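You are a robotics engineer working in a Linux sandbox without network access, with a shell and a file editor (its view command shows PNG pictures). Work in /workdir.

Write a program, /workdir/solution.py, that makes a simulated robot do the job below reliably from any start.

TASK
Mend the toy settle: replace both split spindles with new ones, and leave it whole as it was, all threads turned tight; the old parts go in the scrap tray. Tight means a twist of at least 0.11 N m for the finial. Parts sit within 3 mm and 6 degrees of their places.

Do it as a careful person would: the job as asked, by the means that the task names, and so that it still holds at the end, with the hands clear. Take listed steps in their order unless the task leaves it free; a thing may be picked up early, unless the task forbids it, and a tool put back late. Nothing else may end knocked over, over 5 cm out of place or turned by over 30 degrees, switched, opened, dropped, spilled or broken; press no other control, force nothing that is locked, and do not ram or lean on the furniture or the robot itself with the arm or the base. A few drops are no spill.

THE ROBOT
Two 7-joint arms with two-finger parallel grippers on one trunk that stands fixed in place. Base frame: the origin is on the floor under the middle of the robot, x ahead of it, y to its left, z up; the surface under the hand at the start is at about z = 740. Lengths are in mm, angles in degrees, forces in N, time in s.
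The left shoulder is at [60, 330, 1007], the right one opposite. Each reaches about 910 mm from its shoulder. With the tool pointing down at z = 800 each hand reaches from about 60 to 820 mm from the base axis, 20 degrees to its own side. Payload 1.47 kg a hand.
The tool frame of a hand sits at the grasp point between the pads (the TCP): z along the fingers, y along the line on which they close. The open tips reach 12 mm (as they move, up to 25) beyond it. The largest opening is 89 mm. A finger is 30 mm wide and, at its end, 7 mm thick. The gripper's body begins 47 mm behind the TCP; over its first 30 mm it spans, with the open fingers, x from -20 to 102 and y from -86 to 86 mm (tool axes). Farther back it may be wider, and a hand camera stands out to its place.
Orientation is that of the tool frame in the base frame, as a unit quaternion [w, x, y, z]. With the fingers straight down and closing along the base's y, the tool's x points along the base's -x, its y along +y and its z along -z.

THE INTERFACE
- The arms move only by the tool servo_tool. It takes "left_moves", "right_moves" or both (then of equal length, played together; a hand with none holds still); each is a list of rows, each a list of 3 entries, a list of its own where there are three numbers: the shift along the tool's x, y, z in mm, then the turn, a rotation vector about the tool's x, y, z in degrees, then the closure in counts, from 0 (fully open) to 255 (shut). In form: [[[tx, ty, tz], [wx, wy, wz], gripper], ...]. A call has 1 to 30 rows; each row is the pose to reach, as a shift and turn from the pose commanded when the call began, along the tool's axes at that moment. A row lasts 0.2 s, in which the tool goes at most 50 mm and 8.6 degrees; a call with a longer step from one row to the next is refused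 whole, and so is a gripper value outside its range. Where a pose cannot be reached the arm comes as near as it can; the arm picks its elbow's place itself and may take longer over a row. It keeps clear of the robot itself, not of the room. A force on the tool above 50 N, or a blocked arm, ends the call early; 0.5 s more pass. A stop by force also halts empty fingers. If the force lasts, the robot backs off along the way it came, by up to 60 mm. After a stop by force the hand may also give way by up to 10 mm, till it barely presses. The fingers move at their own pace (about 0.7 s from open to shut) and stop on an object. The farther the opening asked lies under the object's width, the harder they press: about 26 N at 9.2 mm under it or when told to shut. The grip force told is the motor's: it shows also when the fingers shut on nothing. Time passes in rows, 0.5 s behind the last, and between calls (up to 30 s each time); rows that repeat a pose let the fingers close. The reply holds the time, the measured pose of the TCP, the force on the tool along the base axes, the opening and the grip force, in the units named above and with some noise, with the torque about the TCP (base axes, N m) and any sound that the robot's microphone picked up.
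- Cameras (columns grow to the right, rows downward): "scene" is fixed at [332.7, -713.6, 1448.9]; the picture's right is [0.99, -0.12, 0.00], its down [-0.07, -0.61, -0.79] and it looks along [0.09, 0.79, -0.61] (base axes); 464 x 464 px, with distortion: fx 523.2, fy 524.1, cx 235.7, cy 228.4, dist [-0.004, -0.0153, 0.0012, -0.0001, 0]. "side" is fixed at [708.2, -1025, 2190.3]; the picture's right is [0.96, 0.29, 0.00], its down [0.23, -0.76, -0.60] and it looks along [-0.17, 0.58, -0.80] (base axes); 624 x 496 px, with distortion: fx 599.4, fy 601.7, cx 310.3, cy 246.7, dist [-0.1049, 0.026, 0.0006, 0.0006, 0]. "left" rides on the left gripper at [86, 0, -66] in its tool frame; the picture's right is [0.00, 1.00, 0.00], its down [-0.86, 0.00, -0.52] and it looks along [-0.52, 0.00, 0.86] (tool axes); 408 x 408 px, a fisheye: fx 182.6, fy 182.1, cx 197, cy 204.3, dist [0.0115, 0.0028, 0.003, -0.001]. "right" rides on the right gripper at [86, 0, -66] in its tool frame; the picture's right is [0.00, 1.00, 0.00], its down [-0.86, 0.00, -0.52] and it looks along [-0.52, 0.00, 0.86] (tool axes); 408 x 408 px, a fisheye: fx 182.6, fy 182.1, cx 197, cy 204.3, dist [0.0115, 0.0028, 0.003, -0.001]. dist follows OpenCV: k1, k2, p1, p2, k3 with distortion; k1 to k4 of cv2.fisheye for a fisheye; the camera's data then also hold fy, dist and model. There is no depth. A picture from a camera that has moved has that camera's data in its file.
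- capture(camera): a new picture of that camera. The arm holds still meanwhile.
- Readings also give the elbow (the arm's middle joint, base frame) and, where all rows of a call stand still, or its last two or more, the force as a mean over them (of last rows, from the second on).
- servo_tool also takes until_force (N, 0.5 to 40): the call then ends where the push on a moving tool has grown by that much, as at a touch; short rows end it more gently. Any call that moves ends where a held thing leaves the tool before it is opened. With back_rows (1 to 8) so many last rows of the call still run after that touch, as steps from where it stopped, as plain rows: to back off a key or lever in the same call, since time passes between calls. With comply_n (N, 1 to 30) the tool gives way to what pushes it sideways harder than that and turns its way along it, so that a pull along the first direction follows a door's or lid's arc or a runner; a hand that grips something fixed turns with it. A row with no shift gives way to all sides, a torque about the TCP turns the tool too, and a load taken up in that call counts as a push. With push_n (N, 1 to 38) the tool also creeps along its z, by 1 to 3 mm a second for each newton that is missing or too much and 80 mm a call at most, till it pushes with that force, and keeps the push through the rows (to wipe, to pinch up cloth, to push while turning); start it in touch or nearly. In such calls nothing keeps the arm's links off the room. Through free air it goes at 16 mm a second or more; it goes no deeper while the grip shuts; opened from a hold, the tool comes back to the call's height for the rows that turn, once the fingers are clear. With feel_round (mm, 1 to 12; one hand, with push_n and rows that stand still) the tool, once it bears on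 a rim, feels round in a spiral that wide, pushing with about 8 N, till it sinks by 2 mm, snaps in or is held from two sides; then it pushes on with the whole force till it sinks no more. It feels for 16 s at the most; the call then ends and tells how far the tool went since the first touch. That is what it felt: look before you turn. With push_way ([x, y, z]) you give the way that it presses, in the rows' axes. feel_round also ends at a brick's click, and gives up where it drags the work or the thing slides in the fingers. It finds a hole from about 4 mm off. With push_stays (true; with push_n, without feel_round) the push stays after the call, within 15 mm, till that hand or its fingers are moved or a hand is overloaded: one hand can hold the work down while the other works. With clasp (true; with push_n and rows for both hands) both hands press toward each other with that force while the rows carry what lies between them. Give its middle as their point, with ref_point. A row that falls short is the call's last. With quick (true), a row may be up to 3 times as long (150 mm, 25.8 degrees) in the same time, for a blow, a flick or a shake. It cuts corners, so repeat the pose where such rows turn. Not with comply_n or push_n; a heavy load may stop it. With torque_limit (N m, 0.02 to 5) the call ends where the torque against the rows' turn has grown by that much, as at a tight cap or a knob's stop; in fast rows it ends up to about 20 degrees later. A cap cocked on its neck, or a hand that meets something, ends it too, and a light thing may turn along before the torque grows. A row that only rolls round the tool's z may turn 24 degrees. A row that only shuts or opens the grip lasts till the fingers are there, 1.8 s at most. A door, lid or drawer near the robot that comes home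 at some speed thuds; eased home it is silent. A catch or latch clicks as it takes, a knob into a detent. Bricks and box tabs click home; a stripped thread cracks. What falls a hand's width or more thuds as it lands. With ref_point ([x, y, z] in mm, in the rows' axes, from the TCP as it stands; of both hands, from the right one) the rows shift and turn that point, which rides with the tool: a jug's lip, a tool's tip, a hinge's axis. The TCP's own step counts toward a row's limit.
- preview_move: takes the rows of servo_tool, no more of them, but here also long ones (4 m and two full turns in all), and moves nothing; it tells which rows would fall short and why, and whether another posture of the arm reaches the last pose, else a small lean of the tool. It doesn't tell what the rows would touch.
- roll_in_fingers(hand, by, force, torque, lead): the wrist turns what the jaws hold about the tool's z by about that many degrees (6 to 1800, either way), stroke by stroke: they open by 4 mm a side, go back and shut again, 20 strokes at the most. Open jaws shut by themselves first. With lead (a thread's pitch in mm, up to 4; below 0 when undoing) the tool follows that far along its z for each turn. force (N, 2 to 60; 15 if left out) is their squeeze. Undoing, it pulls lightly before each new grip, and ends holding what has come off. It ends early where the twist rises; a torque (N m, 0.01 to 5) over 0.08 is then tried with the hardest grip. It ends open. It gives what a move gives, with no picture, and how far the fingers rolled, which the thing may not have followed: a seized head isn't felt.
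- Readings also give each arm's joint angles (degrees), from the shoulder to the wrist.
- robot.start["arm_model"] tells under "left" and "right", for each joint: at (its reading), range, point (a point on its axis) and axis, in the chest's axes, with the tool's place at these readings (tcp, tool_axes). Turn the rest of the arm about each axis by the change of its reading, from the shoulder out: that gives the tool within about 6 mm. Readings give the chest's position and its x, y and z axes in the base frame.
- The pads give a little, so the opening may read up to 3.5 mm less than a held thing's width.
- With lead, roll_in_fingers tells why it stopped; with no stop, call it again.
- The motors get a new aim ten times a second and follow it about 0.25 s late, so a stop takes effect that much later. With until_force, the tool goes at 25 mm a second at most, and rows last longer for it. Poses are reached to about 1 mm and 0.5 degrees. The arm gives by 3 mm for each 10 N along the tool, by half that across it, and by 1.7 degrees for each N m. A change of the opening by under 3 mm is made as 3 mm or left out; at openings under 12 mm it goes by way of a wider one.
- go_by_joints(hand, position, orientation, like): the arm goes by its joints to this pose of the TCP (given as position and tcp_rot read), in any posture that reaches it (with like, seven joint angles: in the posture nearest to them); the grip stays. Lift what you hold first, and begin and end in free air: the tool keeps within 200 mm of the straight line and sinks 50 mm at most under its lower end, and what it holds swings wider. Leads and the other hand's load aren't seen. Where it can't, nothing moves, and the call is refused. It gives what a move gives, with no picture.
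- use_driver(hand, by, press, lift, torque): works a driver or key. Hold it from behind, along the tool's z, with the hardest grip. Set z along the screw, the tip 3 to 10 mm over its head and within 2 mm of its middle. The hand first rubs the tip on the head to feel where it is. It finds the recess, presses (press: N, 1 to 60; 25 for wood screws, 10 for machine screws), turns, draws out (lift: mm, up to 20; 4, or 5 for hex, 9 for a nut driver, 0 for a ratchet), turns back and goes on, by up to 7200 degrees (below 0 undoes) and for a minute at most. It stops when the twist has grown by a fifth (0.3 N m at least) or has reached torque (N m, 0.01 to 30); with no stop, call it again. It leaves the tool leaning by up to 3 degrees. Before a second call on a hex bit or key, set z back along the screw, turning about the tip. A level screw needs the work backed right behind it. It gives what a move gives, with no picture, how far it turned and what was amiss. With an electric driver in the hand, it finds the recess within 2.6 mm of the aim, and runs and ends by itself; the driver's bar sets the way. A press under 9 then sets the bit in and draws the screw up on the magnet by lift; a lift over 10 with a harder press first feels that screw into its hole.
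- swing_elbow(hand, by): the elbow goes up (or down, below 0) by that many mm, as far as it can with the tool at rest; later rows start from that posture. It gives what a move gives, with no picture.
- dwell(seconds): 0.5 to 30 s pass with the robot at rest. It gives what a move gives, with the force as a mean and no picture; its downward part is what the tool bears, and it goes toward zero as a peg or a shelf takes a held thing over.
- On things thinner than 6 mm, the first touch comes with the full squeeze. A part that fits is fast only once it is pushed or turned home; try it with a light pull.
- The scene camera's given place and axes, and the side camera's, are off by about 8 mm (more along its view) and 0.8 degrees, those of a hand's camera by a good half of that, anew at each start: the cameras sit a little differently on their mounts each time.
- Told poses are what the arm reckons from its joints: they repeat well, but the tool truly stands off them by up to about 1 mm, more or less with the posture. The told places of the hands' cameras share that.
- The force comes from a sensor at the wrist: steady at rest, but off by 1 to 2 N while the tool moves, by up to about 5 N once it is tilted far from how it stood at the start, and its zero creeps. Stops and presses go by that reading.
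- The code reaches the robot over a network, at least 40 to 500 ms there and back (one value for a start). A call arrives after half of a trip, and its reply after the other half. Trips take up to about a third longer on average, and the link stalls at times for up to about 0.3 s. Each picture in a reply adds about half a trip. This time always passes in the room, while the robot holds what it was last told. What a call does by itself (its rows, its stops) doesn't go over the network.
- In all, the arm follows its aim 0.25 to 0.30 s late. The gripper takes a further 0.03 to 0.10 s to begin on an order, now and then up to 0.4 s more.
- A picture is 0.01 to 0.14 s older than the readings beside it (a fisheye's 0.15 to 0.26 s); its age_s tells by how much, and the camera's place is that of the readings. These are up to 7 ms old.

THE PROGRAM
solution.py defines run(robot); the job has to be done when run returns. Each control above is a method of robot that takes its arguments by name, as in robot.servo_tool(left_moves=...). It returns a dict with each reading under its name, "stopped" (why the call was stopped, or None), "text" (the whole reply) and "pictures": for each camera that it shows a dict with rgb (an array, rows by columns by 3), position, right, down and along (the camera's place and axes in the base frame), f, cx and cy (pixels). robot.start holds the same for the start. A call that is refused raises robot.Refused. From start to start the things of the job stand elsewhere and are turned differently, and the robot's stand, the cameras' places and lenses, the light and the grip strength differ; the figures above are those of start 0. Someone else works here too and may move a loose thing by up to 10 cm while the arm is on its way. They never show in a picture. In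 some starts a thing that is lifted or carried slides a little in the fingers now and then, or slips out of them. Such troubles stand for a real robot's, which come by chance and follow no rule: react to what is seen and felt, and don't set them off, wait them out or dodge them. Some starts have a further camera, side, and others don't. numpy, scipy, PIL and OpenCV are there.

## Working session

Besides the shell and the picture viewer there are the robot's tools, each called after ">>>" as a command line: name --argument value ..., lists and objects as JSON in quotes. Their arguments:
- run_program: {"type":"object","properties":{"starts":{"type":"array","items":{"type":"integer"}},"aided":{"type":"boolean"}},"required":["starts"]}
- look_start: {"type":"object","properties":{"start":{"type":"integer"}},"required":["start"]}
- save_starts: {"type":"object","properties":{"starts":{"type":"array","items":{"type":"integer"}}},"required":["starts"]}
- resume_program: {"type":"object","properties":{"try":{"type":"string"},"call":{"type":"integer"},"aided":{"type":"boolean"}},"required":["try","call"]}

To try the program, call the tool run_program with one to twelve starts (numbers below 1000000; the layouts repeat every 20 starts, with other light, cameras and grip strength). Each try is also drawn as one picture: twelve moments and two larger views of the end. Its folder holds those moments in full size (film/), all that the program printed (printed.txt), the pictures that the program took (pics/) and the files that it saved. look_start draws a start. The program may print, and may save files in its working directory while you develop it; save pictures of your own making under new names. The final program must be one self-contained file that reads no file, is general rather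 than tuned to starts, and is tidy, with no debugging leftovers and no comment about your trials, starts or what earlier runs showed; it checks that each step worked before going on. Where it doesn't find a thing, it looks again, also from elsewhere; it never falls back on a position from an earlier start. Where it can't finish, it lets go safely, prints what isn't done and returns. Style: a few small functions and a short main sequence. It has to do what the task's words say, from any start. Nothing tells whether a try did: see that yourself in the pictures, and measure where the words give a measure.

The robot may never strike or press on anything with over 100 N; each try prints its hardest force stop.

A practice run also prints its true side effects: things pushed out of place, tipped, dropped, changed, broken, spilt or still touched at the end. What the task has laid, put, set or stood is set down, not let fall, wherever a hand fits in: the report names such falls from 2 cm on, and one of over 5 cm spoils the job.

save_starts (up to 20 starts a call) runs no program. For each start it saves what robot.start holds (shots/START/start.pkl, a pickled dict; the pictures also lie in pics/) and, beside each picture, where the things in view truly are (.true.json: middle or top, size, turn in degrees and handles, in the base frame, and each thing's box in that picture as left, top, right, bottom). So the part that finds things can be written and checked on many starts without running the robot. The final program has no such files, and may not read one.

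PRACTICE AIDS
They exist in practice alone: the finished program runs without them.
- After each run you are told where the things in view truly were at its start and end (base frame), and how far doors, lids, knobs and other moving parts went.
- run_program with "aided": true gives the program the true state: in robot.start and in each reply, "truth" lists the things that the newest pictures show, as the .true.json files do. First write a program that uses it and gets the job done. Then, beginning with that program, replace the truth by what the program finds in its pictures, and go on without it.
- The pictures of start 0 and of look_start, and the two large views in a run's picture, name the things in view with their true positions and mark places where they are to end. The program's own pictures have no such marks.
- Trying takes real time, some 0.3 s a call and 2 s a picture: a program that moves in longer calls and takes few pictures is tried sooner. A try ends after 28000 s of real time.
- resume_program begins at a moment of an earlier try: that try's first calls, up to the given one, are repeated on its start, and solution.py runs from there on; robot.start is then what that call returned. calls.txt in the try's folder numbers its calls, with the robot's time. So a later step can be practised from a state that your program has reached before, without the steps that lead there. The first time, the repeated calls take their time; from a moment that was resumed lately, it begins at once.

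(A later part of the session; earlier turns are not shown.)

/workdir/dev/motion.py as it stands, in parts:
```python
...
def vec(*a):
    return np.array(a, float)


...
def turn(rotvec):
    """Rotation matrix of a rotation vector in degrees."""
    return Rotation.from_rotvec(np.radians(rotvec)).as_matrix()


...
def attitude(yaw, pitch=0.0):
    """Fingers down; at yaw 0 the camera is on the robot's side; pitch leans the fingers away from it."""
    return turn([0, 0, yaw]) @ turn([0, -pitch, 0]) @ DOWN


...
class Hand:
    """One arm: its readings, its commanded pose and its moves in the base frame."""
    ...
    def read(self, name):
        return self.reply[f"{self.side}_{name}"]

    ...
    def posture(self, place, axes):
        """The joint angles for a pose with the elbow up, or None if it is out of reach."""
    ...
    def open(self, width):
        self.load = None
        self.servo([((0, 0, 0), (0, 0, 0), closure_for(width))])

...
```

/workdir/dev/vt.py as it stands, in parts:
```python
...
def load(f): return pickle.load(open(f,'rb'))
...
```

```bash
cd /workdir/dev; cat task.py
```

```text
# ---------------------------------------------------------------- finding things

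FLAT = (30, 30, 0, 0, 0, 10)
WIDE = (14, 10, 7, 5, 3, 2, 2)


class Thing:
    """Something that stands on the table, followed from picture to picture."""

    def __init__(self, name, shape, height, size, least, place, yaw=0.0, span=300):
        self.name, self.shape, self.height, self.size, self.least = name, shape, height, size, least
        self.pose, self.span = (vec(place[0], place[1], TABLE), turn([0, 0, yaw])), span

    def at(self, x, y, z):
        return self.pose[0] + self.pose[1] @ (x, y, z)

    def yaw(self):
        return heading(self.pose[1])

    def seen_in(self, view):
        yaws = self.yaw() + np.arange(-80, 81, 10)
        guesses = candidates(view, self.shape[0].paint, self.height, self.size, self.pose[0], self.span, yaws)
        slack = FLAT if view.hand.mount.any() else (30, 30, 10, 0, 0, 10)
        pose, share = max((fit(self.shape, guess, [view], slack) for guess in [self.pose] + guesses), key=lambda r: r[1])
        if share >= self.least:
            self.pose, self.span = (vec(*pose[0][:2], TABLE), pose[1]), 160
        return share >= self.least

    def confirm(self, view):
        """Makes sure from close by that the thing is still where it was seen."""
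        pose, share = fit(self.shape, self.pose, [view], FLAT)
        if share < 0.6 * self.least or np.linalg.norm(pose[0] - self.pose[0]) > 5:
            raise Trouble(f"the {self.name} has moved")
        return pose


def find(hand, thing):
    """Looks for a thing from where the hand is, then from other places."""
    place = hand.aim[0]
    for shift in (None, (0, 0, 50), (-60, 70, 100), (-60, -70, 100), (50, 0, 100)):
        if shift:
            hand.travel((*(place + shift)[:2], max(place[2], CARRY) + shift[2]))
        view = hand.look()
        if thing.seen_in(view):
            return view
    raise Trouble(f"the {thing.name} is not to be found")


def hover(hand, thing, spot, yaw, pitch=0.0):
    """Brings the hand over a spot of a thing, turned by yaw against it, and follows the thing if it has been moved."""
    for _ in range(4):
        place = thing.at(*spot)
        hand.travel(place, attitude(thing.yaw() + yaw, pitch))
        view = find(hand, thing)
        if np.linalg.norm(thing.at(*spot) - place) < 12:
            if np.linalg.norm(hand.aim[0] - place) > 12:
                hand.travel(thing.at(*spot))
            return view
    raise Trouble(f"the {thing.name} does not stay in one place")


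def calibrate(hand, settle):
    """Finds how the hand's camera sits on its mount, from four views all round the settle."""
    hand.mount, views = np.zeros(6), []
    place = settle.at(BACK - 20, 20 * hand.sign, 280)
    for quarter in range(4):
        (hand.go if quarter else hand.travel)(place, attitude(hand.bearing(place) + hand.sign * (45 + 90 * quarter)))
        views.append(hand.look())
    for _ in range(2):
        settle.pose, _ = fit(SETTLE, settle.pose, views, FLAT, WIDE, calibrate=True)
    singles = [fit(SETTLE, settle.pose, [view], FLAT) for view in views]
    if not all(share > 0.35 and np.linalg.norm(pose[0] - settle.pose[0]) < 1.2 for pose, share in singles):
        hand.mount = np.zeros(6)
        find(hand, settle)
        raise Trouble(f"the {hand.side} camera's pictures of the settle do not agree")


def spindles(view, settle):
    """What stands in each hole of the back: "split" (brown), "sound" (cream) or None (the green seat shows)."""
    points = np.array([[settle.at(BACK - 3, y + aside, z) for z in range(104, 112) for aside in (-2, 0, 2)] for y in HOLES])
    colour = view.sample(view.rgb, points)
    tints = np.log(np.median(colour[..., 0] / (colour[..., 1] + 1e-3), axis=1))
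    return {y: "split" if red > 0.13 else "sound" if red > -0.2 else None for y, red in zip(HOLES, tints)}


# ---------------------------------------------------------------- handling

STROKE, PITCH, THREAD, TIGHT, HOLD = 282.0, 1.0, 1900.0, 0.15, 29.0


def grip(hand, name, width, pose):
    """Shuts on a part that stands at this pose."""
    if abs(hand.shut() - width) > 3:
        hand.open(hand.read("gripper_width") + 14)
        raise Trouble(f"the fingers did not close on the {name}")
    hand.load, hand.held = width, compose(inverse(hand.pose()), pose)


def set_down(hand, place, opening):
    """Lowers what the hand holds till it bears on something, with the TCP near this place, and lets go."""
    hand.travel(place + 25 * UP)
    if not hand.touch(-40 * UP):
        raise Trouble("nothing was felt to set the part on")
    hand.open(opening)


def screw(hand, angle, **options):
    """Shuts on a finial and turns it, following its thread; positive is clockwise."""
    angles = np.linspace(0, angle, int(np.ceil(abs(angle) / 23.5)) + 1)
    stopped = hand.servo([((0, 0, PITCH * a / 360), (0, 0, a), SHUT) for a in angles], **options)
    if abs(hand.read("gripper_width") - 25) > 3:
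        raise Trouble("the finial is not in the fingers")
    return stopped


def swing(hand, angle):
    """Opens and rolls to a new hold; returns the upward force that the free hand reads."""
    angles = np.linspace(0, angle, int(np.ceil(abs(angle) / 23.5)) + 1)
    hand.load = None
    hand.servo([(NO, (0, 0, a), closure_for(38)) for a in angles])
    return hand.read("ft_force")[2]


def on_thread(hand, free):
    """Pulls lightly at the finial in the fingers."""
    hand.shift(3.5 * UP)
    held = hand.rest() < free - 1.4
    if held:
        hand.shift(-3.5 * UP)
    return held


def feel_in(hand, place, aside, depth):
    """Touches down beside a hole or stud to learn its level, then at it and in rings round it till the part sinks."""
    hand.ease(place + aside + 15 * UP)
    if not hand.touch(-25 * UP, step=1):
        raise Trouble("nothing was felt under the part")
    top = hand.height()
    rings = [(0, 0)] + [(1.8, a) for a in range(0, 360, 60)] + [(3.4, a) for a in range(0, 360, 30)]
    for radius, angle in rings:
        hand.go((*hand.aim[0][:2], top + 3))
        hand.go(vec(*place[:2], top + 3) + turn([0, 0, angle]) @ (radius, 0, 0))
        hand.touch(-(7 + 1.5 * depth) * UP, step=1)
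        if hand.height() > top - depth:
            hand.press(7)
        if hand.height() < top - depth:
            return
    raise Trouble("the part does not go into its place")


def tighten(hand, free):
    """Turns the finial in the fingers on in small steps till the wrist feels enough twist."""
    twists = [0.0]
    for _ in range(15):
        hand.servo([(NO, (0, 0, 4))] * 2)
        twists.append(hand.read("ft_torque")[2] - free)
        if min(twists[-2:]) >= TIGHT:
            return
    if np.mean(twists[-4:]) < TIGHT - 0.025:
        raise Trouble("the finial does not get tight")


# ---------------------------------------------------------------- the job

RAIL_WAY = (-145, -100, 22), (-140, -50, 50), (0, 0, 215), (BACK, 0, 215)


class Job:
    def __init__(self, robot):
        self.robot = robot
        self.hands = self.left, self.right = Hand(robot, "left"), Hand(robot, "right")
        self.settle = Thing("settle", SETTLE, SEAT_TOP, (110, 250), 0.25, (450, 0), span=350)
        self.tray = self.block = self.rail = None
        self.parked = {y: (-33, 92 * np.sign(y)) for y in (-POST, POST)}

    def attempt(self, step, *arguments):
        """Does a step; where it goes wrong, draws back and begins it again."""
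        for tries_left in (3, 2, 1, 0):
            try:
                return step(*arguments)
            except (Trouble, self.robot.Refused) as why:
                if not tries_left or isinstance(why, Lost):
                    raise
                print(f"{why}; trying again")
                self.draw_back()

    def draw_back(self):
        for hand in self.hands:
            if hand.closure == SHUT and not hand.load:
                hand.open(hand.read("gripper_width") + 14)
        for hand in self.hands:
            if hand.aim[0][2] < CARRY - 5:
                hand.go((*hand.aim[0][:2], CARRY), step=20)

    def stand_by(self, hand):
        place = self.settle.pose[0] + ((56, 260, 320) if hand is self.left else (0, -400, 320))
        hand.travel(place, attitude(30 if hand is self.left else -180))

    def yaw_from(self, hand, x, y, turned):
        """The yaw against the settle at which the wrist, over this spot, stands so far into its range."""
        return hand.bearing(self.settle.at(x, y, 0)) + turned - self.settle.yaw()

    def survey(self):
        find(self.left, self.settle)
        self.stand_by(self.left)
        self.attempt(calibrate, self.right, self.settle)
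        self.stand_by(self.right)
        self.tray = Thing("scrap tray", TRAY, 30, (160, 100), 0.62, self.right.aim[0] + (120, 100, 0))
        find(self.right, self.tray)
        self.attempt(calibrate, self.left, self.settle)

    def inspect(self):
        return spindles(hover(self.left, self.settle, (-15, 10, 280), self.yaw_from(self.left, -15, 10, 30)), self.settle)

    def split_spindles(self):
        split = [y for y, kind in self.inspect().items() if kind == "split"]
        if len(split) != 2:
            raise Trouble(f"{len(split)} split spindles were seen instead of two")
        return split

    def take_both_finials(self, lead):
        """A finial in each hand, so that either hand keeps the settle from turning along with the other.

        Returns the twist that each wrist reads while it is free.
        """
        settle, free = self.settle, []
        for hand in self.hands:
            hand.open(40)
            hover(hand, settle, (BACK, POST * hand.sign, 265), lead - 90 * hand.sign)
            hand.ease(settle.at(BACK, POST * hand.sign, FINIAL_FOOT + HOLD))
            settle.confirm(hand.look())
            free.append(hand.read("ft_torque")[2])
        for hand in self.hands:
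            screw(hand, 0)
        return free

    def loosen_finials(self):
        self.take_both_finials(-20)
        for hand in self.hands:
            hand.servo([(NO, (0, 0, -angle)) for angle in range(5, 41, 5)])
        self.draw_back()
        self.stand_by(self.right)

    def tighten_finials(self):
        for hand, free in zip(self.hands, self.take_both_finials(25)):
            tighten(hand, free)
        self.draw_back()

    def take_off_finial(self, y):
        hand, settle = self.left, self.settle
        if not hand.load:
            hand.open(40)
            hover(hand, settle, (BACK, y, 265), self.yaw_from(hand, BACK, y, 39))
            hand.ease(settle.at(BACK, y, FINIAL_FOOT + HOLD))
            settle.confirm(hand.look())
            free = hand.rest()
            for count in range(12):
                screw(hand, -STROKE)
                if count >= 6 and not on_thread(hand, free):
                    break
                free = swing(hand, STROKE)
            else:
                raise Trouble("the finial does not come off")
            hand.load = 25
            hand.ease(hand.aim[0] + 25 * UP)
        spot = self.parked[y]
        hover(hand, settle, (*spot, 260), max(0, self.yaw_from(hand, *spot, 20)))
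        set_down(hand, settle.at(*spot, SEAT_TOP + HOLD), 45)
        hand.shift(40 * UP)
        self.parked_finial(y)

    def parked_finial(self, y):
        """Where the finial stands on the seat, seen from just above it."""
        guess = self.settle.at(*self.parked[y], SEAT_TOP), np.eye(3)
        pose, share = fit(FINIAL, guess, [self.left.look()], (8, 8, 0, 0, 0, 0), WIDE)
        if share < 0.5:
            raise Trouble("the finial does not stand where it was put")
        return pose

    def take_off_rail(self):
        hand, settle = self.left, self.settle
        if not hand.load:
            hand.open(45)
            hover(hand, settle, (BACK, 0, 270), 90)
            hand.ease(settle.at(BACK, 0, RAIL_FOOT + 34), attitude(settle.yaw() + 90))
            settle.pose = settle.confirm(hand.look())
            grip(hand, "rail", 24, (settle.at(BACK, 0, RAIL_FOOT), settle.pose[1]))
            settle.shape = SEAT
            hand.ease(hand.aim[0] + 45 * UP)
        for spot in RAIL_WAY[-2::-1]:
            hand.go(*hand.holding(settle.at(*spot), settle.pose[1]))
        self.rail = Thing("rail", LOOSE_RAIL, 33, (24, 250), 0.6, settle.at(*RAIL_WAY[0]), settle.yaw(), span=160)
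        set_down(hand, hand.holding(*self.rail.pose)[0], 45)
        hand.shift(110 * UP)
        find(hand, self.rail)
        hand.go((*hand.aim[0][:2], CARRY))

    def scrap_spindle(self, y, lane):
        hand, settle, tray = self.right, self.settle, self.tray
        if not hand.load:
            hand.open(26)
            hover(hand, settle, (-30, y, 260), 180, -20)
            axes = attitude(settle.yaw() + 180, -62)
            hand.travel(settle.at(BACK, y, 147) - 60 * axes[:, 2], axes)
            settle.confirm(hand.look())
            hand.ease(settle.at(BACK, y, 132) - 12 * axes[:, 2])
            grip(hand, "split spindle", 14.7, (settle.at(BACK, y, SEAT_TOP - TENON), settle.pose[1]))
            hand.ease(hand.aim[0] + 22 * UP)
            hand.go(settle.at(-12, y, 205), attitude(settle.yaw() + 180, -45))
            hand.go(settle.at(-20, -190, 170), attitude(settle.yaw() + 180, -10))
        hover(hand, tray, (-30, 0, 190), 180, 10)
        hand.go(tray.at(0, lane, 130))
        tray.pose = tray.confirm(hand.look())
        set_down(hand, tray.at(0, lane, 36), 26)
        hand.go(tray.at(-30, lane, 270))
        hand.look()

    def take_new_spindle(self, along):
        hand, settle = self.left, self.settle
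        hand.open(36)
        if self.block is None:
            self.block = Thing("spindle block", BLOCK, 26, (56, 110), 0.42, settle.at(60, 240, 0), settle.yaw())
            hand.travel(self.block.at(0, 0, 300), attitude(settle.yaw() + 270))
            settle.seen_in(find(hand, self.block))
        block = self.block
        hover(hand, block, (0, along, 270), 270)
        hover(hand, block, (0, along, 165), 270)
        hand.ease(block.at(0, along, 100))
        block.confirm(hand.look())
        grip(hand, "new spindle", 14.7, (block.at(0, along, 11), block.pose[1]))
        hand.ease(hand.aim[0] + 22 * UP)
        hand.go((*hand.aim[0][:2], TABLE + 225))

    def fit_spindle(self, y, along):
        hand, settle = self.left, self.settle
        if not hand.load:
            self.take_new_spindle(along)
        hover(hand, settle, (90, 165, 225), 285)
        hand.go(settle.at(90, y, 205))
        hand.ease(settle.at(BACK, y, 197))
        settle.pose = settle.confirm(hand.look())
        feel_in(hand, settle.at(BACK, y, 177), settle.pose[1] @ (-8, 0, 0), 10)
        hand.press(7)
        hand.open(28)
        hand.go((*hand.aim[0][:2], 1005), step=20)
        if self.inspect()[y] != "sound":
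            raise Trouble("the new spindle does not stand in its hole")

    def take_rail(self):
        hand, settle, rail = self.left, self.settle, self.rail
        hand.open(45)
        settle.seen_in(hover(hand, rail, (0, 0, 265), 90))
        hand.go(rail.at(0, 0, 120), attitude(rail.yaw() + 90))
        rail.pose = rail.confirm(hand.look())
        hand.ease(rail.at(0, 0, 34))
        rail.pose = rail.confirm(hand.look())
        grip(hand, "rail", 24, rail.pose)
        hand.shift(22 * UP)

    def see_held_rail(self, view):
        pose, _ = fit(LOOSE_RAIL, compose(view.tool, self.left.held), [view], (2, 5, 6, 5, 1, 1), WIDE)
        self.left.held = compose(inverse(view.tool), pose)

    def put_on_rail(self):
        hand, settle = self.left, self.settle
        if hand.load:
            self.see_held_rail(hover(hand, settle, (-130, 0, 250), 90))
        else:
            self.take_rail()
            hand.go(*hand.holding(settle.at(*RAIL_WAY[1]), settle.pose[1]))
            self.see_held_rail(hand.look())
        for spot in RAIL_WAY[2:]:
            hand.go(*hand.holding(settle.at(*spot), settle.pose[1]))
        view = hand.look()
        settle.pose = settle.confirm(view)
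        self.see_held_rail(view)
        hand.ease(*hand.holding(settle.at(BACK, 0, STUD_TOP + 6), settle.pose[1]))
        seated = hand.holding(settle.at(BACK, 0, RAIL_FOOT), settle.pose[1])[0][2]
        for _ in range(4):
            hand.touch((seated - 5 - hand.aim[0][2]) * UP, force=4)
            hand.press(6)
            if hand.height() < seated + 3:
                break
            circle = [((1.2 * np.cos(a) * min(1, a), 1.2 * np.sin(a) * min(1, a), 0), NO) for a in np.linspace(0, 4 * np.pi, 16)]
            hand.servo(circle + [(NO, NO)], push_n=5)
        else:
            raise Trouble("the rail does not go down")
        hand.open(45)
        hand.go((*hand.aim[0][:2], 1010))
        settle.shape = SETTLE

    def put_on_finial(self, y):
        hand, settle, spot = self.left, self.settle, self.parked[y]
        if not hand.load:
            hand.open(45)
            hover(hand, settle, (*spot, 265), max(0, self.yaw_from(hand, *spot, 20)))
            hand.go(settle.at(*spot, 160))
            pose = self.parked_finial(y)
            hand.ease(pose[0] + HOLD * UP)
            grip(hand, "finial", 25, pose)
            hand.shift(20 * UP)
        hover(hand, settle, (BACK, y, 262), self.yaw_from(hand, BACK, y, 39 + STROKE))
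        free = hand.rest()
        feel_in(hand, settle.at(BACK, y, STUD_TOP + HOLD), 4.5 * hand.aim[1][:, 1], 2.2)
        turned = 0.0
        for count in range(12):
            before = hand.yaw()
            stopped = screw(hand, STROKE, torque_limit=0.08)
            stroke = before - hand.yaw()
            turned += stroke
            if stopped and turned > THREAD:
                hand.open(40)
                return hand.go((*hand.aim[0][:2], 1010))
            if count == 0 and not on_thread(hand, free):
                raise Trouble("the finial does not take the thread")
            swing(hand, -stroke)
        raise Trouble("the finial does not run down its thread")


def run(robot):
    job = Job(robot)
    try:
        job.survey()
        split = job.attempt(job.split_spindles)
        job.attempt(job.loosen_finials)
        for y in (-POST, POST):
            job.attempt(job.take_off_finial, y)
        job.attempt(job.take_off_rail)
        job.stand_by(job.left)
        for y, lane in zip(split, (-16, 16)):
            job.attempt(job.scrap_spindle, y, lane)
        job.stand_by(job.right)
        for y, along in zip(split, (25, -25)):
            job.attempt(job.fit_spindle, y, along)
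        job.attempt(job.put_on_rail)
        for y in (-POST, POST):
            job.attempt(job.put_on_finial, y)
        job.attempt(job.tighten_finials)
        print("done")
    except (Trouble, robot.Refused) as why:
        print("not finished:", why)
        job.left.load = job.right.load = None
        robot.dwell(seconds=3)
        job.left.look(), job.right.look()
        robot.capture(camera="scene")
```

```bash
cd /workdir/dev; cat debug.py wrap.py inject.py x2.py state.py x1.py; cat lost.py m8.py
```

```text
import time as _time, pickle as _pickle
class Guard:
    """development wrapper: watchdog, log, saved pictures"""
    def __init__(s,robot,calls=500,secs=1200):
        s._r=robot; s._n=0; s._t0=_time.time(); s._calls=calls; s._secs=secs; s.Refused=robot.Refused; s.k=0; s.tag=''; s.extra=None; s.cur='left'
        s.start=dict(robot.start)
        if 'left_position' not in s.start: s.start.update(robot.dwell(seconds=0.5))
        if 'arm_model' not in s.start: s.start['arm_model']={'left':{'point':[[60,330,0]]},'right':{'point':[[60,-330,0]]}}
        s.last=s.start; s.log=open('log.txt','w')
    def __getattr__(s,name):
        f=getattr(s._r,name)
        def call(**k):
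            s._n+=1
            if s._n>s._calls or _time.time()-s._t0>s._secs: raise SystemExit('watchdog')
            rep=f(**k)
            if name=='capture':
                _pickle.dump({'pic':rep['pictures'][k['camera']],'cam':k['camera'],'truth':rep.get('truth'),'extra':getattr(s,'extra',None),'read':{a:b for a,b in s.last.items() if a!='pictures'}},open(f'snap_{s.k:03d}_{s.tag}.pkl','wb'))
                s.log.write(f'{s._n} capture {k["camera"]} snap_{s.k:03d}_{s.tag}\n'); s.k+=1; s.truth=rep.get('truth')
            elif 'left_position' in rep:
                s.last=rep
                for h in ('left','right'):
                    if h+'_moves' in k or k.get('hand')==h or name=='dwell' and h==s.cur:
                        s.cur=h
                        extra=' | '.join(l for l in rep['text'].split('\n') if not any(l.startswith(x) for x in('left_','right_','chest','t:','left joints allow','right joints allow')))
                        opts={a:b for a,b in k.items() if not a.endswith('_moves') and a!='hand'}
                        s.log.write(f"{s._n} {name[:5]} {opts or ''} t={rep['t']} rt={_time.time()-s._t0:.0f} {h[0]} {rep[h+'_position']} q{rep[h+'_tcp_rot']} F{rep[h+'_ft_force']} T{rep[h+'_ft_torque']} w{rep[h+'_gripper_width']}/{rep[h+'_finger_force']} el{rep[h+'_elbow']} J{rep[h+'_joint angles']} {extra}\n")
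            if rep.get('truth'):
                s.truth=rep['truth']
                line='; '.join('%s %s %s %s'%(t['name'][:6],[int(c) for c in t['centre']],int(t['yaw']),t['tilt']) for t in rep['truth'] if 'centre' in t and t['name'] in ALL+('spindle block','scrap tray'))
                items=set(line.split('; ')); new=items-getattr(s,'_seen',set()); s._seen=items
                if new: s.log.write('      T '+'; '.join(sorted(new))+'\n')
            s.log.flush()
            return rep
        return call
def snap(robot,cam,tag):
    _time.sleep(0.3); robot.tag=tag; return robot.capture(camera=cam)
def tr(rep,name): return [t for t in rep['truth'] if t['name']==name]
def ptruth(rep,*names):
    print('   ','; '.join('%s %s %s %s'%(t['name'][:8],t['centre'],t['yaw'],t['tilt']) for t in rep['truth'] if t['name'] in names))
ALL=('finial','toy settle seat','crest rail','split spindle','cream spindle')
def settle_true(rep):
    P=np.array([t['centre'][:2] for t in rep['truth'] if 'spindle' in t['name'] and abs(t['centre'][2]-867)<2])
    s=tr(rep,'toy settle seat')[0]; yaw=s['yaw']+90
    B=turn([0,0,yaw]); c=np.array(s['centre'][:2]+[0])+B@[36,0,0]
    k=np.round((P-c[:2])@B[:2,1]/36)*36
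    c[:2]=np.mean(np.vstack([P-k[:,None]*B[:2,1],c[:2]]),0)
    return c,yaw,B
def show(h,tag=''):
    print(tag,'t',h.reply['t'],h.read('position'),'F',h.read('ft_force'),'T',h.read('ft_torque'),'w',h.read('gripper_width'),h.read('finger_force'),'el',h.read('elbow'),'J',h.read('joint angles'),(h.reply['stopped'] or '')[:60])
def hands(robot):
    L,R=Hand(robot,'left'),Hand(robot,'right')
    for h in (L,R): h.closure=255 if h.read('finger_force')>5 else closure_for(h.read('gripper_width'))
    return L,R

import sys as _sys, traceback as _tb
_run, _fit = run, fit
_G = [None]
def _caller(skip=2):
    names=[f.name for f in _tb.extract_stack()[:-skip] if not f.name.startswith(('<','_')) and f.name not in('run','look','call','fit')]
    return '.'.join(names[-3:])
def fit(shape,pose,views,slack,*a,**k):
    p,s=_fit(shape,pose,views,slack,*a,**k)
    name=[n for n in ('SETTLE','SEAT','RAIL','BLOCK','TRAY','SPINDLE','FINIAL') if globals()[n] is shape]
    if s>0.2 or 'seen_in' not in _caller():
        _G[0].log.write('      fit %s %s %s %s %.2f%s\n'%(_caller().split('.')[-1],name[0] if name else '?',np.round(p[0],1).tolist(),np.round(turn_of(p[1]),1).tolist(),s,' mount %s'%np.round(views[0].hand.mount,2).tolist() if k.get('calibrate') else ''))
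    return p,s
_look=Hand.look
def _look2(self):
    _G[0].tag=_caller(1); _G[0].extra={'mount':self.mount,'camera':self.camera}
    return _look(self)
Hand.look=_look2
_init=Trouble.__init__
def _tinit(self,*a):
    _init(self,*a); _G[0].log.write('!!! TROUBLE %s in %s\n'%(a,_caller(1))); print('   (trouble t=%s call %d: %s in %s)'%(_G[0].last['t'],_G[0]._n,a[0],_caller(1)))
Trouble.__init__=_tinit
def run(robot):
    _G[0]=Guard(robot,CALLS,SECS)
    _run(_G[0])
    print('t',_G[0].last['t'],'calls',_G[0]._n,'real',int(_time.time()-_G[0]._t0))
CALLS,SECS=1500,3600

# dev only: lets go of a carried part at a chosen length of its way
_servo=Hand.servo
PLAN={'way':None,'gone':0.0}
def _servo2(self,rows,**options):
    if not self.load or PLAN['way'] is None or options: return _servo(self,rows,**options)
    lengths=[PLAN['gone']+np.linalg.norm(r[0]) for r in rows]
    k=[i for i,l in enumerate(lengths) if l>PLAN['way']]
    if not k:
        PLAN['gone']=lengths[-1]; return _servo(self,rows,**options)
    k=k[0]; wide=closure_for(self.load+7); PLAN['way']=None
    rows=[(r[0],r[1],SHUT if i<k else wide) for i,r in enumerate(rows[:k+2])]
    rows.append(rows[-1]); self.load=None
    _servo(self,rows); _G[0].log.write('### DROP at %s\n'%np.round(self.pose()[0]))
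    self.shut()
    raise Lost(f"a part slipped out of the {self.side} hand (injected)")
Hand.servo=_servo2
def arm(way): PLAN.update(way=way,gone=0.0)
def _run(robot):
    rng=np.random.default_rng(int(abs(robot.start['left_position'][0]*977+robot.start['right_position'][1]*131)))
    job=Job(robot); L,R=job.hands; settle=job.settle
    def drop(way,step,*a):
        arm(way)
        try: step(*a); print('no drop',step.__name__,way)
        except (Trouble,robot.Refused) as why: print(step.__name__,a,int(way),why)
        arm(None); L.load=R.load=None
        try: job.draw_back()
        except Trouble as why: print(why)
    job.survey()
    job.stand_by(L)
    for yaw in (-180,-90):
        R.travel((380,-280,1000),attitude(yaw))
        for w in (22,45):
            R.open(w); R.rest(); robot.tag=f'hand{yaw}_{w}'; robot.capture(camera='scene')
    job.stand_by(R)
    job.attempt(job.loosen_finials)
    first=rng.integers(2)
    for i,y in enumerate((-POST,POST)):
        if i==first: drop(rng.uniform(10,150),job.take_off_finial,y)
        else: job.attempt(job.take_off_finial,y)
    drop(rng.uniform(10,330),job.take_off_rail)
    job.stand_by(L)
    for y in (-72,36): drop(rng.uniform(20,400),job.scrap_spindle,y,0)
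    job.stand_by(R)
    for y,along in ((36,25),(-72,-25)):
        try:
            job.take_new_spindle(along)
        except Trouble as why: print(why); continue
        drop(rng.uniform(0,260 if y>0 else 370),job.fit_spindle,y,along)
    def shot(h,tag,spot,yaw,pitch=0):
        try:
            h.travel(settle.at(*spot),attitude(settle.yaw()+yaw,pitch)); h.rest()
            robot.tag=tag; robot.extra={'mount':h.mount,'camera':h.camera}; robot.capture(camera=h.side)
        except Trouble as why: print(tag,why)
    L.open(60); R.open(60)
    for spot,yaw,pitch in (((-60,0,270),90,0),((20,130,260),180,0),((60,60,260),270,0),((90,-40,260),270,0),((40,0,260),180,0),((-130,100,260),270,0)):
        shot(L,'search',spot,yaw,pitch)
    job.stand_by(L)
    for spot,yaw,pitch in (((-130,0,260),90,0),((0,-150,260),90,0),((0,-150,260),180,0),((90,-60,260),90,0),((-160,0,130),180,-20),((0,-230,130),270,-20)):
        shot(R,'search',spot,yaw,pitch)
    print('settle',np.round(settle.pose[0],1),round(settle.yaw(),1))
import sys,glob,pickle,numpy as np
S={}
for f in sorted(glob.glob(f'/workdir/runs/{sys.argv[1]}/snap_*.pkl')):
    d=pickle.load(open(f,'rb')); e=d['extra']; S[d['cam']]=(e['mount'].tolist(),e['camera'][0].tolist(),e['camera'][1].tolist())
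print('STATE=',S)
print('''
def _hand_init(self,robot,side):
    self.robot,self.side=robot,side; self.sign=1 if side=="left" else -1
    self.shoulder=vec(60,330*self.sign,1007); self.reply=robot.start; self.aim=self.pose()
    self.closure=255 if self.read('finger_force')>5 else closure_for(self.read('gripper_width'))
    m,p,a=STATE[side]; self.mount=np.array(m); self.camera=np.array(p),np.array(a)
Hand.__init__=_hand_init
''')
CALLS,SECS=400,900
def _run(r):
    L=Hand(r,'left'); settle=Thing("settle", SETTLE, SEAT_TOP, (110, 250), 0.25, (462,41.5), span=100)
    def rep(tag): print(tag,'t',L.reply['t'],L.pose()[0],L.read('ft_force'),L.reply['text'].split('head pan')[1][20:220].replace('\n',' ') ,end=''); print([(t['centre'],t['tilt']) for t in L.reply['truth'] if t['name'] in('finial','toy settle seat')])
    for mode,(dx,dy) in [('push',(1.2,0)),('push',(0,-1.6)),('feel',(-2.5,0)),('feel',(2.5,0)),('feel',(0,2.5)),('circ',(-2,0)),('circ',(2,0)),('circ',(0,-2))]:
        L.go((*L.aim[0][:2],1002)); find(L,settle)
        L.ease(settle.at(BACK+dx,108+dy,238))
        L.touch([0,0,-10],step=1); print(mode,dx,dy); rep('  touch')
        if mode=='push': L.servo([(NO,NO)]*5,push_n=8)
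        if mode=='feel': L.servo([(NO,NO)]*3,push_n=6,feel_round=3)
        if mode=='circ':
            L.servo([((a/6*np.cos(a),a/6*np.sin(a),0),NO) for a in np.linspace(0,4*np.pi,24)]+[(NO,NO)]*2,push_n=4)
        rep('  after')
        L.ease(L.aim[0]+6*UP); rep('  lifted')
exec(open('vt.py').read())
def scene(n,run='022'):
    V=[xview(f) for f in G(f'{run}_start{n}/snap*search*')]
    T={}
    for v in V:
        for t in v.truth:
            if 'centre' in t: T[(t['name'],tuple(np.round(np.array(t['centre'])/6)))]=t
    T=list(T.values()); s=[t for t in T if t['name']=='toy settle seat'][0]
    return V,T,(vec(*s['centre'][:2],740),turn([0,0,s['yaw']+90]))
NS=[0,1,2,3,4,5,6,7,8,11,13,17]
exec(open('lost.py').read())
import sys
for kind in sys.argv[1]:
  part,name={'n':(NEW_SPINDLE,'cream spindle'),'o':(OLD_SPINDLE,'split spindle'),'r':(STRAY_RAIL,'crest rail'),'f':(STRAY_FINIAL,'finial')}[kind]
  for n in NS:
    V,T,S=scene(n); V=[V[i] for i in (0,2,3,5,7,9)]; t0=time.time()
    C=part.sightings(V,S[0],(0,88) if kind=='f' else (0,))
    tr=[t for t in T if t['name']==name and (t['tilt']>30 or kind in'rf')]
    print(kind,n,'true',[((vec(*t['centre'])-S[0]).astype(int).tolist(),int(t['yaw']),t['tilt']) for t in tr],'%.1fs'%(time.time()-t0))
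    for pose,sh in C[:4]:
        c=pose[0]+pose[1]@(part.middle if kind!='f' else (0,0,16)); ax=pose[1][:,2]
        e=min([vec(*t['centre'])-c for t in tr],key=np.linalg.norm) if tr else vec(99,99,99)
        if np.linalg.norm(e)<8 or sh>0.17: print('    ',(c-S[0]).round(0),'tilt %.0f share %.2f'%(np.degrees(np.arccos(ax[2])),sh),'OK %s'%e.round(1) if np.linalg.norm(e)<8 else '')
```

```bash
cd /workdir/dev; cat vt.py bench.py slips.py lg.py; ls ../runs | head -80; ls ../v | head; nproc
```

```text
import pickle,glob,json,time
from PIL import Image, ImageDraw
exec(open('motion.py').read()+open('vision.py').read())
np.set_printoptions(precision=2,suppress=True,linewidth=200)
def load(f): return pickle.load(open(f,'rb'))
class FH:
    def __init__(s,side,start=1):
        s.side=side; s.mount=np.zeros(6); s.reply=load(f'../shots/{start}/start.pkl'); s.camera=compose(inverse(s.pose()),told_frame(s.reply['pictures'][side]))
    read=Hand.read; pose=Hand.pose
def view(f,hands):
    d=load(f); h=hands[d.get('cam','left')]; h.reply=d['read']; v=View(h,d['pic']); v.truth=d['truth']; v.name=f; return v
def overlay(v,items,S=3,crop=None,reach=2):
    im=Image.fromarray(v.picture['rgb']).resize((408*S,408*S),Image.BICUBIC); d=ImageDraw.Draw(im)
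    eye=v.frame()[0]
    for shape,(p,A) in items:
        for part in shape:
            pts,n=part.outline(A.T@(eye-p)-part.at)
            if not len(pts): continue
            room=p+(pts+part.at)@A.T; off,found,seen=v.edges(part.paint,room,n@A.T,reach)
            u,w=v.pixels(room)
            for a,b,o,f in zip(u,w,off,found):
                if abs(a)<1000 and abs(b)<1000:
                    c=(255,0,255) if not f else (0,0,255) if abs(o)<0.35 else (255,0,0) if o>0 else (0,255,255)
                    x,y=(a+.5)*S-.5,(b+.5)*S-.5; d.rectangle([x-.6,y-.6,x+.6,y+.6],fill=c)
    if crop: im=im.crop([c*S for c in crop])
    ImageDraw.Draw(im).text((3,3),getattr(v,'name','')[-34:],fill=(255,255,0))
    return im
def sheet(ims,cols,out='../v/a.png'):
    w=max(i.size[0] for i in ims);h=max(i.size[1] for i in ims); W=Image.new('RGB',(cols*w,((len(ims)+cols-1)//cols)*h))
    for i,im in enumerate(ims): W.paste(im,((i%cols)*w,(i//cols)*h))
    W.save(out)
def pp(pose): return np.r_[pose[0],turn_of(pose[1])]
FLAT=(30,30,0,0,0,10)
def true_settle(T):
    s=[t for t in T if t['name']=='toy settle seat']
    if not s: return None
    P=np.array([t['centre'][:2] for t in T if ('spindle' in t['name'] and 'block' not in t['name'] and abs(t['centre'][2]-867)<1.5 and t['tilt']==0)])
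    s=s[0]; yaw=s['yaw']+90; B=turn([0,0,yaw]); c=np.array(s['centre'][:2]+[740.])
    if len(P):
        k=np.round((P-c[:2])@B[:2,1]/36)*36
        c[:2]=np.mean(np.vstack([P-k[:,None]*B[:2,1]-36*B[:2,0],c[:2]]),0)
    return c,B
def calib(files,H,shape=None,verbose=True):
    V=[view(f,H) for f in files]; pose=true_settle(V[0].truth)
    for i in range(2): pose,sh=fit(shape or SETTLE,pose,V,FLAT,calibrate=True)
    if verbose: print(pp(pose),round(sh,2),V[0].hand.mount)
    return V,pose
def G(p): return sorted(glob.glob('../runs/'+p))
def zoom(v,items,centre,half=30,S=8,**k):
    u,w=v.pixels(np.array([centre],float)); u,w=int(u[0]),int(w[0])
    return overlay(v,items,S=S,crop=(u-half,w-half,u+half,w+half),**k)
def things(v,name): return [t for t in v.truth if t['name']==name]
I3=np.eye(3)
def cal8():
    H={'left':FH('left'),'right':FH('right')}
    for fs in (G('008*/snap_00[1-4]_cal*'),G('008*/snap_00[6-9]_cal*')): calib(fs,H,verbose=False)
    return H
class XH:
    read=Hand.read; pose=Hand.pose
def xview(f):
    d=load(f); h=XH(); h.side=d['cam']; h.reply=d['read']; h.mount=d['extra']['mount']; h.camera=d['extra']['camera']
    v=View(h,d['pic']); v.truth=d['truth']; v.name=f; return v
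def tpose(t,dz): return vec(*t['centre'])-[0,0,dz],turn([0,0,t['yaw']+90])
exec(open('vt.py').read())
import sys
from multiprocessing import Pool
def truth_pose(v,kind):
    if kind in('SEAT','SETTLE'): return true_settle(v.truth)
    name={'BLOCK':'spindle block','TRAY':'scrap tray','RAIL':'crest rail'}[kind]
    t=things(v,name)
    if not t: return None
    return vec(*t[0]['centre'][:2],740),turn([0,0,t[0]['yaw']+90])
SETS={'BLOCK':('BLOCK','*take_new_spindle*'),'TRAY':('TRAY','*scrap_spindle*'),'SEAT':('SEAT','*fit_spindle.hover*'),'SETTLE':('SETTLE','*take_off_finial.hover*')}
def one(a):
    f,kind=a; v=xview(f); tp=truth_pose(v,kind)
    if tp is None or kind=='TRAY' and np.linalg.norm((v.tool[0]-tp[0])[:2])>80: return None
    rng=np.random.default_rng(len(f)); g=(tp[0]+np.r_[rng.uniform(-4,4,2),0],tp[1]@turn([0,0,rng.uniform(-3,3)]))
    p,s=fit(globals()[kind],g,[v],FLAT)
    return f,s,*(tp[1].T@(p[0]-tp[0]))[:2],heading(p[1])-heading(tp[1]),v.tool[0][2]
def bench(kinds,runs='01[156]*',worst=3):
    for k in kinds:
        kind,pat=SETS[k]
        with Pool(8) as P: R=[r for r in P.map(one,[(f,kind) for f in G(runs+'/snap_'+pat)]) if r]
        A=np.array([r[1:] for r in R])
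        for lo,hi in ((0,880),(880,960),(960,2000)):
            m=(A[:,4]>lo)&(A[:,4]<=hi)
            if m.sum(): B=A[m]; print(k,(lo,hi),m.sum(),'share',np.percentile(B[:,0],[0,5,50]),'mean',B[:,1:4].mean(0),'sd',B[:,1:4].std(0),'max',np.abs(B[:,1:4]).max(0))
        for r in sorted(R,key=lambda r:r[1])[:worst]: print('    ',r[0][8:50],np.array(r[1:]))
if __name__=='__main__':
    if len(sys.argv)>2: exec(open(sys.argv[2]).read())
    bench(sys.argv[1].split(','))
import sys,re,glob,numpy as np
for f in sorted(glob.glob('/workdir/runs/0[12]*/log.txt')):
    rows=[]
    for l in open(f):
        m=re.match(r'(\d+) (\w+) .*? t=([\d.]+) rt=\d+ ([lr]) \[(.*?)\].* w([\d.]+)/([\d.]+) .*J\[.*?\] ?(.*)',l)
        if m: rows.append((int(m[1]),float(m[3]),m[4],np.array(eval(m[5])),float(m[6]),float(m[7]),m[8]))
        elif l.startswith('!!!') and 'slipped' in l and 'injected' not in l:
            i=len(rows)-1; j=i-1
            while j>0 and not (rows[j][5]<5 and rows[j][4]>25.5): j-=1
            print(f[14:-8],'w',rows[j+1][4],' -> '.join(str(r[3].astype(int).tolist()) for r in rows[j+1:i+1] if r[2]==rows[i][2])[-200:],re.findall(r'row \d+',rows[i][6]))
import sys,re
# lg.py run from to : compact log
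f,a,b=sys.argv[1],int(sys.argv[2]),int(sys.argv[3]); n=0
import glob
for l in open(glob.glob(f'/workdir/runs/{f}/log.txt')[0]):
    m=re.match(r'(\d+) ',l)
    if m: n=int(m.group(1))
    if a<=n<=b:
        if len(sys.argv)<5: l=re.sub(r' rt=\d+| el\[.*?\]| J\[.*?\]| q\[.*?\]','',l)
        l=re.sub(r'the commanded pose now.*|\{.seconds.: 0.5\}','',l).replace(', ',' ')
        print(l.rstrip()[:420])
002_start0
003_start0
004_start0
005_start0
006_start0
007_start0
008_start1
009_start1
010_start2
010_start3
011_start2
011_start3
011_start4
011_start5
011_start6
011_start7
012_start4
013_start4
014_start4
015_start10
015_start11
015_start12
015_start13
015_start14
015_start15
015_start16
015_start17
015_start6
015_start7
015_start8
015_start9
016_start0
016_start1
016_start10
016_start18
016_start19
016_start22
016_start23
016_start24
016_start25
016_start26
016_start29
016_start8
017_start15
018_start0
018_start1
018_start10
018_start18
018_start19
018_start21
018_start23
018_start24
018_start25
018_start26
018_start29
018_start8
019_start19
019_start21
019_start26
019_start27
019_start28
019_start29
019_start30
019_start31
019_start32
019_start33
019_start34
019_start8
020_start27
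020_start28
020_start35
020_start36
020_start37
020_start38
020_start39
020_start40
020_start41
020_start42
020_start43
020_start44
a.png
b.png
c.png
left.png
m.png
right.png
2
```

View /workdir/start0/pics/000_scene.png

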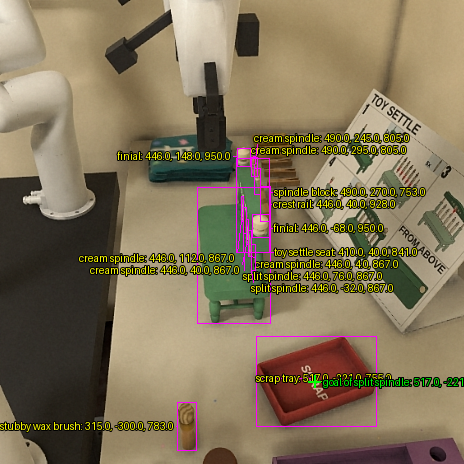

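```bash
cd /workdir/dev; python3 slips.py; cat > slips2.py <<'E'
import sys,re,glob,pickle,numpy as np
for f in sorted(glob.glob('/workdir/runs/0[12]*/log.txt')):
    t=open(f).read()
    if not re.search(r'!!!.*slipped(?!.*injected)',t) and not f.endswith('021_start50/log.txt'): continue
    fs=sorted(glob.glob(f[:-7]+'snap*'))[-3:]; T={}
    for g in fs:
        for x in pickle.load(open(g,'rb'))['truth'] or []:
            if 'centre' in x: T[(x['name'],tuple(np.round(np.array(x['centre'])/5)))]=x
    T=list(T.values()); s=[x for x in T if x['name']=='toy settle seat']
    if not s: print(f,'no seat'); continue
    s=np.array(s[0]['centre'][:2]+[740])
    print(f[14:-8],re.findall(r'!!!.*slipped.* in (.*)',t)[:1],[(x['name'][:6],(np.array(x['centre'])-s).astype(int).tolist(),int(x['yaw']),x['tilt']) for x in T if x['name']=='crest rail' or x['name'] in('finial','split spindle','cream spindle') and x['tilt']>10])
E
python3 slips2.py
```

```text
018_start19 w 24.1 [252, -71, 774] -> [252, -71, 911] ['row 4']
018_start21 w 24.1 [250, -70, 774] -> [250, -70, 1003] -> [289, 38, 1005] ['row 3']
018_start26 w 23.9 [250, -21, 774] -> [249, -20, 1004] -> [289, 88, 1004] -> [289, 87, 1004] -> [379, 87, 1005] ['row 3']
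018_start29 w 14.8 [434, -31, 877] -> [434, -31, 900] -> [404, -32, 1029] -> [404, -31, 1029] -> [460, -176, 1029] ['row 8']
018_start8 w 24.0 [353, -72, 773] -> [354, -72, 1003] -> [390, 40, 1005] ['row 3']
019_start19 w 14.9 [515, 292, 840] -> [515, 292, 862] -> [516, 292, 1054] -> [516, 292, 1054] -> [425, -32, 1055] -> [425, -32, 1055] -> [447, -31, 1030] ['row 3']
019_start34 w 24.1 [447, 38, 941] -> [446, 38, 983] -> [270, -59, 983] ['row 14']
020_start28 w 14.9 [590, 245, 840] -> [591, 244, 862] -> [590, 245, 964] -> [599, 207, 964] -> [599, 207, 964] -> [601, 78, 945] ['row 9']
020_start35 w 24.0 [444, 40, 941] -> [444, 40, 987] -> [408, 41, 988] -> [271, -2, 828] ['row 14']
021_start39 w 14.8 [436, -33, 877] -> [436, -32, 900] -> [399, -32, 945] -> [390, -150, 910] ['row 15']
021_start50 w 24.1 [446, 40, 942] -> [446, 40, 987] -> [410, 40, 989] -> [270, -9, 824] -> [266, -44, 804] -> [266, -45, 1054] []
022_start2 w 14.7 [510, 289, 839] -> [510, 289, 861] -> [511, 289, 964] -> [498, 206, 964] -> [498, 206, 964] -> [499, 123, 952] ['row 6']
018_start19 ['go.servo.check_load'] [('crest ', [-158, -112, 20], -91, 0), ('split ', [78, -253, 13], -85, 90), ('split ', [83, -286, 13], -85, 90)]
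018_start21 ['go.servo.check_load'] [('crest ', [-67, -51, 12], -112, 90), ('split ', [107, -266, 12], -101, 90), ('split ', [99, -303, 13], -101, 90)]
018_start26 ['go.servo.check_load'] [('crest ', [-240, 0, 7], -90, 48), ('split ', [114, -227, 13], -76, 90), ('split ', [121, -260, 13], -77, 90)]
018_start29 ['go.servo.check_load'] [('crest ', [-160, -111, 20], -90, 0), ('split ', [-113, -259, 8], -151, 90)]
018_start8 ['go.servo.check_load'] [('crest ', [-101, 19, 20], -68, 0), ('split ', [163, -251, 13], -101, 90), ('split ', [155, -289, 13], -103, 90)]
019_start19 ['go.servo.check_load'] [('cream ', [144, -72, 8], 111, 90), ('crest ', [-144, -102, 20], -89, 0), ('split ', [78, -252, 13], -84, 90), ('split ', [82, -285, 13], -84, 90)]
019_start34 ['go.servo.check_load'] [('crest ', [-91, -86, 12], -79, 90)]
020_start28 ['go.servo.check_load'] [('cream ', [108, -25, 8], 15, 90), ('crest ', [-143, -102, 20], -89, 0), ('split ', [164, -253, 13], -102, 90), ('split ', [155, -285, 13], -103, 90)]
020_start35 ['go.servo.check_load'] [('crest ', [-154, -38, 12], -92, 90)]
021_start39 ['go.servo.check_load'] [('crest ', [-145, -101, 20], -90, 0), ('split ', [-104, -191, 22], -87, 112)]
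021_start50 ['go.servo.check_load'] [('crest ', [-144, -75, 20], -91, 0)]
022_start2 ['hover.travel.go'] [('cream ', [91, 43, 8], -178, 90), ('crest ', [-148, -49, 20], -99, 0), ('finial', [-89, -137, 15], 47, 144), ('split ', [157, -53, 8], -121, 90), ('split ', [-9, -171, 8], -93, 90)]
```

```bash
cd /workdir/dev; export OMP_NUM_THREADS=1; cat > mv.py <<'E'
import re,glob,pickle,numpy as np
for d in sorted(glob.glob('/workdir/runs/02[01]*')+glob.glob('/workdir/runs/019*')):
    last={}; out=[]
    for l in open(d+'/log.txt'):
        m=re.match(r'(\d+) ',l)
        if m: n=int(m[1])
        if l.startswith('      T '):
            for it in l[8:].split('; '):
                m=re.match(r'(toy se|spindl|scrap ) \[(.*?)\] (\S+)',it)
                if m:
                    p=np.array(eval(m[2]))
                    if m[1] in last and np.linalg.norm(p-last[m[1]])>12: out.append((n,m[1],(p-last[m[1]]).tolist()))
                    last[m[1]]=p
    if out: print(d[14:],out)
E
python3 mv.py
cat > ho.py <<'E'
exec(open('vt.py').read())
class R: start=load('../shots/0/start.pkl')
L,Rt=Hand(R,'left'),Hand(R,'right')
print(np.array(Rt.model['range']).T)
for seat in ((410,40),(510,140),(410,140),(510,40)):
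  for spot in ((-150,0,200),(-130,100,200),(-60,-200,260)):
    p=vec(*seat,740)+spot
    for point in (90,60):
        base=attitude(point,90)
        res=[]
        for roll in (0,90,-90):
            q=Rt.posture(p,base@turn([0,0,roll])); res.append(None if q is None else q.round(0).astype(int).tolist())
        print(seat,spot,point,res[0],[r and r[6] for r in res[1:]])
E
python3 ho.py
```

```text
[[-175. -116. -175.   -3. -175.  -95. -175.]
 [ 175.  118.  175.  181.  175.  178.  175.]]
(410, 40) (-150, 0, 200) 90 [35, -6, 0, 165, 123, 78, 18] [None, -72]
(410, 40) (-150, 0, 200) 60 None [-1, None]
(410, 40) (-130, 100, 200) 90 [48, 7, 0, 149, 136, 72, 17] [None, -73]
(410, 40) (-130, 100, 200) 60 [99, 42, -31, 148, 14, -90, -159] [-69, 111]
(410, 40) (-60, -200, 260) 90 [42, -18, -58, 156, 70, 86, 36] [-170, -53]
(410, 40) (-60, -200, 260) 60 [69, -104, -69, 172, 104, -16, 4] [None, -86]
(510, 140) (-150, 0, 200) 90 [39, 14, 0, 138, 126, 73, 22] [None, -68]
(510, 140) (-150, 0, 200) 60 [41, 40, 16, 140, -7, -87, 170] [-90, 90]
(510, 140) (-130, 100, 200) 90 [48, 26, 0, 120, 133, 65, 25] [-141, -65]
(510, 140) (-130, 100, 200) 60 [73, 46, -15, 120, 3, -75, -170] [-90, 90]
(510, 140) (-60, -200, 260) 90 [4, 6, 0, 138, 93, 88, 36] [-170, -54]
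(510, 140) (-60, -200, 260) 60 [21, -12, -4, 157, 131, 65, 25] [-170, -65]
(410, 140) (-150, 0, 200) 90 [51, 5, 0, 151, 139, 72, 16] [None, -74]
(410, 140) (-150, 0, 200) 60 [102, 41, -30, 149, 17, -90, -160] [-70, 110]
(410, 140) (-130, 100, 200) 90 [58, 18, 0, 132, 145, 65, 17] [-154, -73]
(410, 140) (-130, 100, 200) 60 [92, 44, -19, 129, 18, -78, -170] [-93, 90]
(410, 140) (-60, -200, 260) 90 [10, -11, -4, 157, 94, 86, 34] [-170, -56]
(410, 140) (-60, -200, 260) 60 [38, -36, -12, 174, 139, 52, 20] [None, -73]
(510, 40) (-150, 0, 200) 90 [24, 7, 0, 149, 112, 80, 22] [None, -68]
(510, 40) (-150, 0, 200) 60 None [-120, 60]
(510, 40) (-130, 100, 200) 90 [38, 17, 0, 135, 124, 73, 23] [None, -67]
(510, 40) (-130, 100, 200) 60 [37, 40, 17, 138, -10, -85, 170] [-90, 90]
(510, 40) (-60, -200, 260) 90 [-5, 7, -8, 136, 80, 98, 36] [-170, -54]
(510, 40) (-60, -200, 260) 60 [-4, -15, -2, 160, 110, 76, 32] [-170, -58]
```

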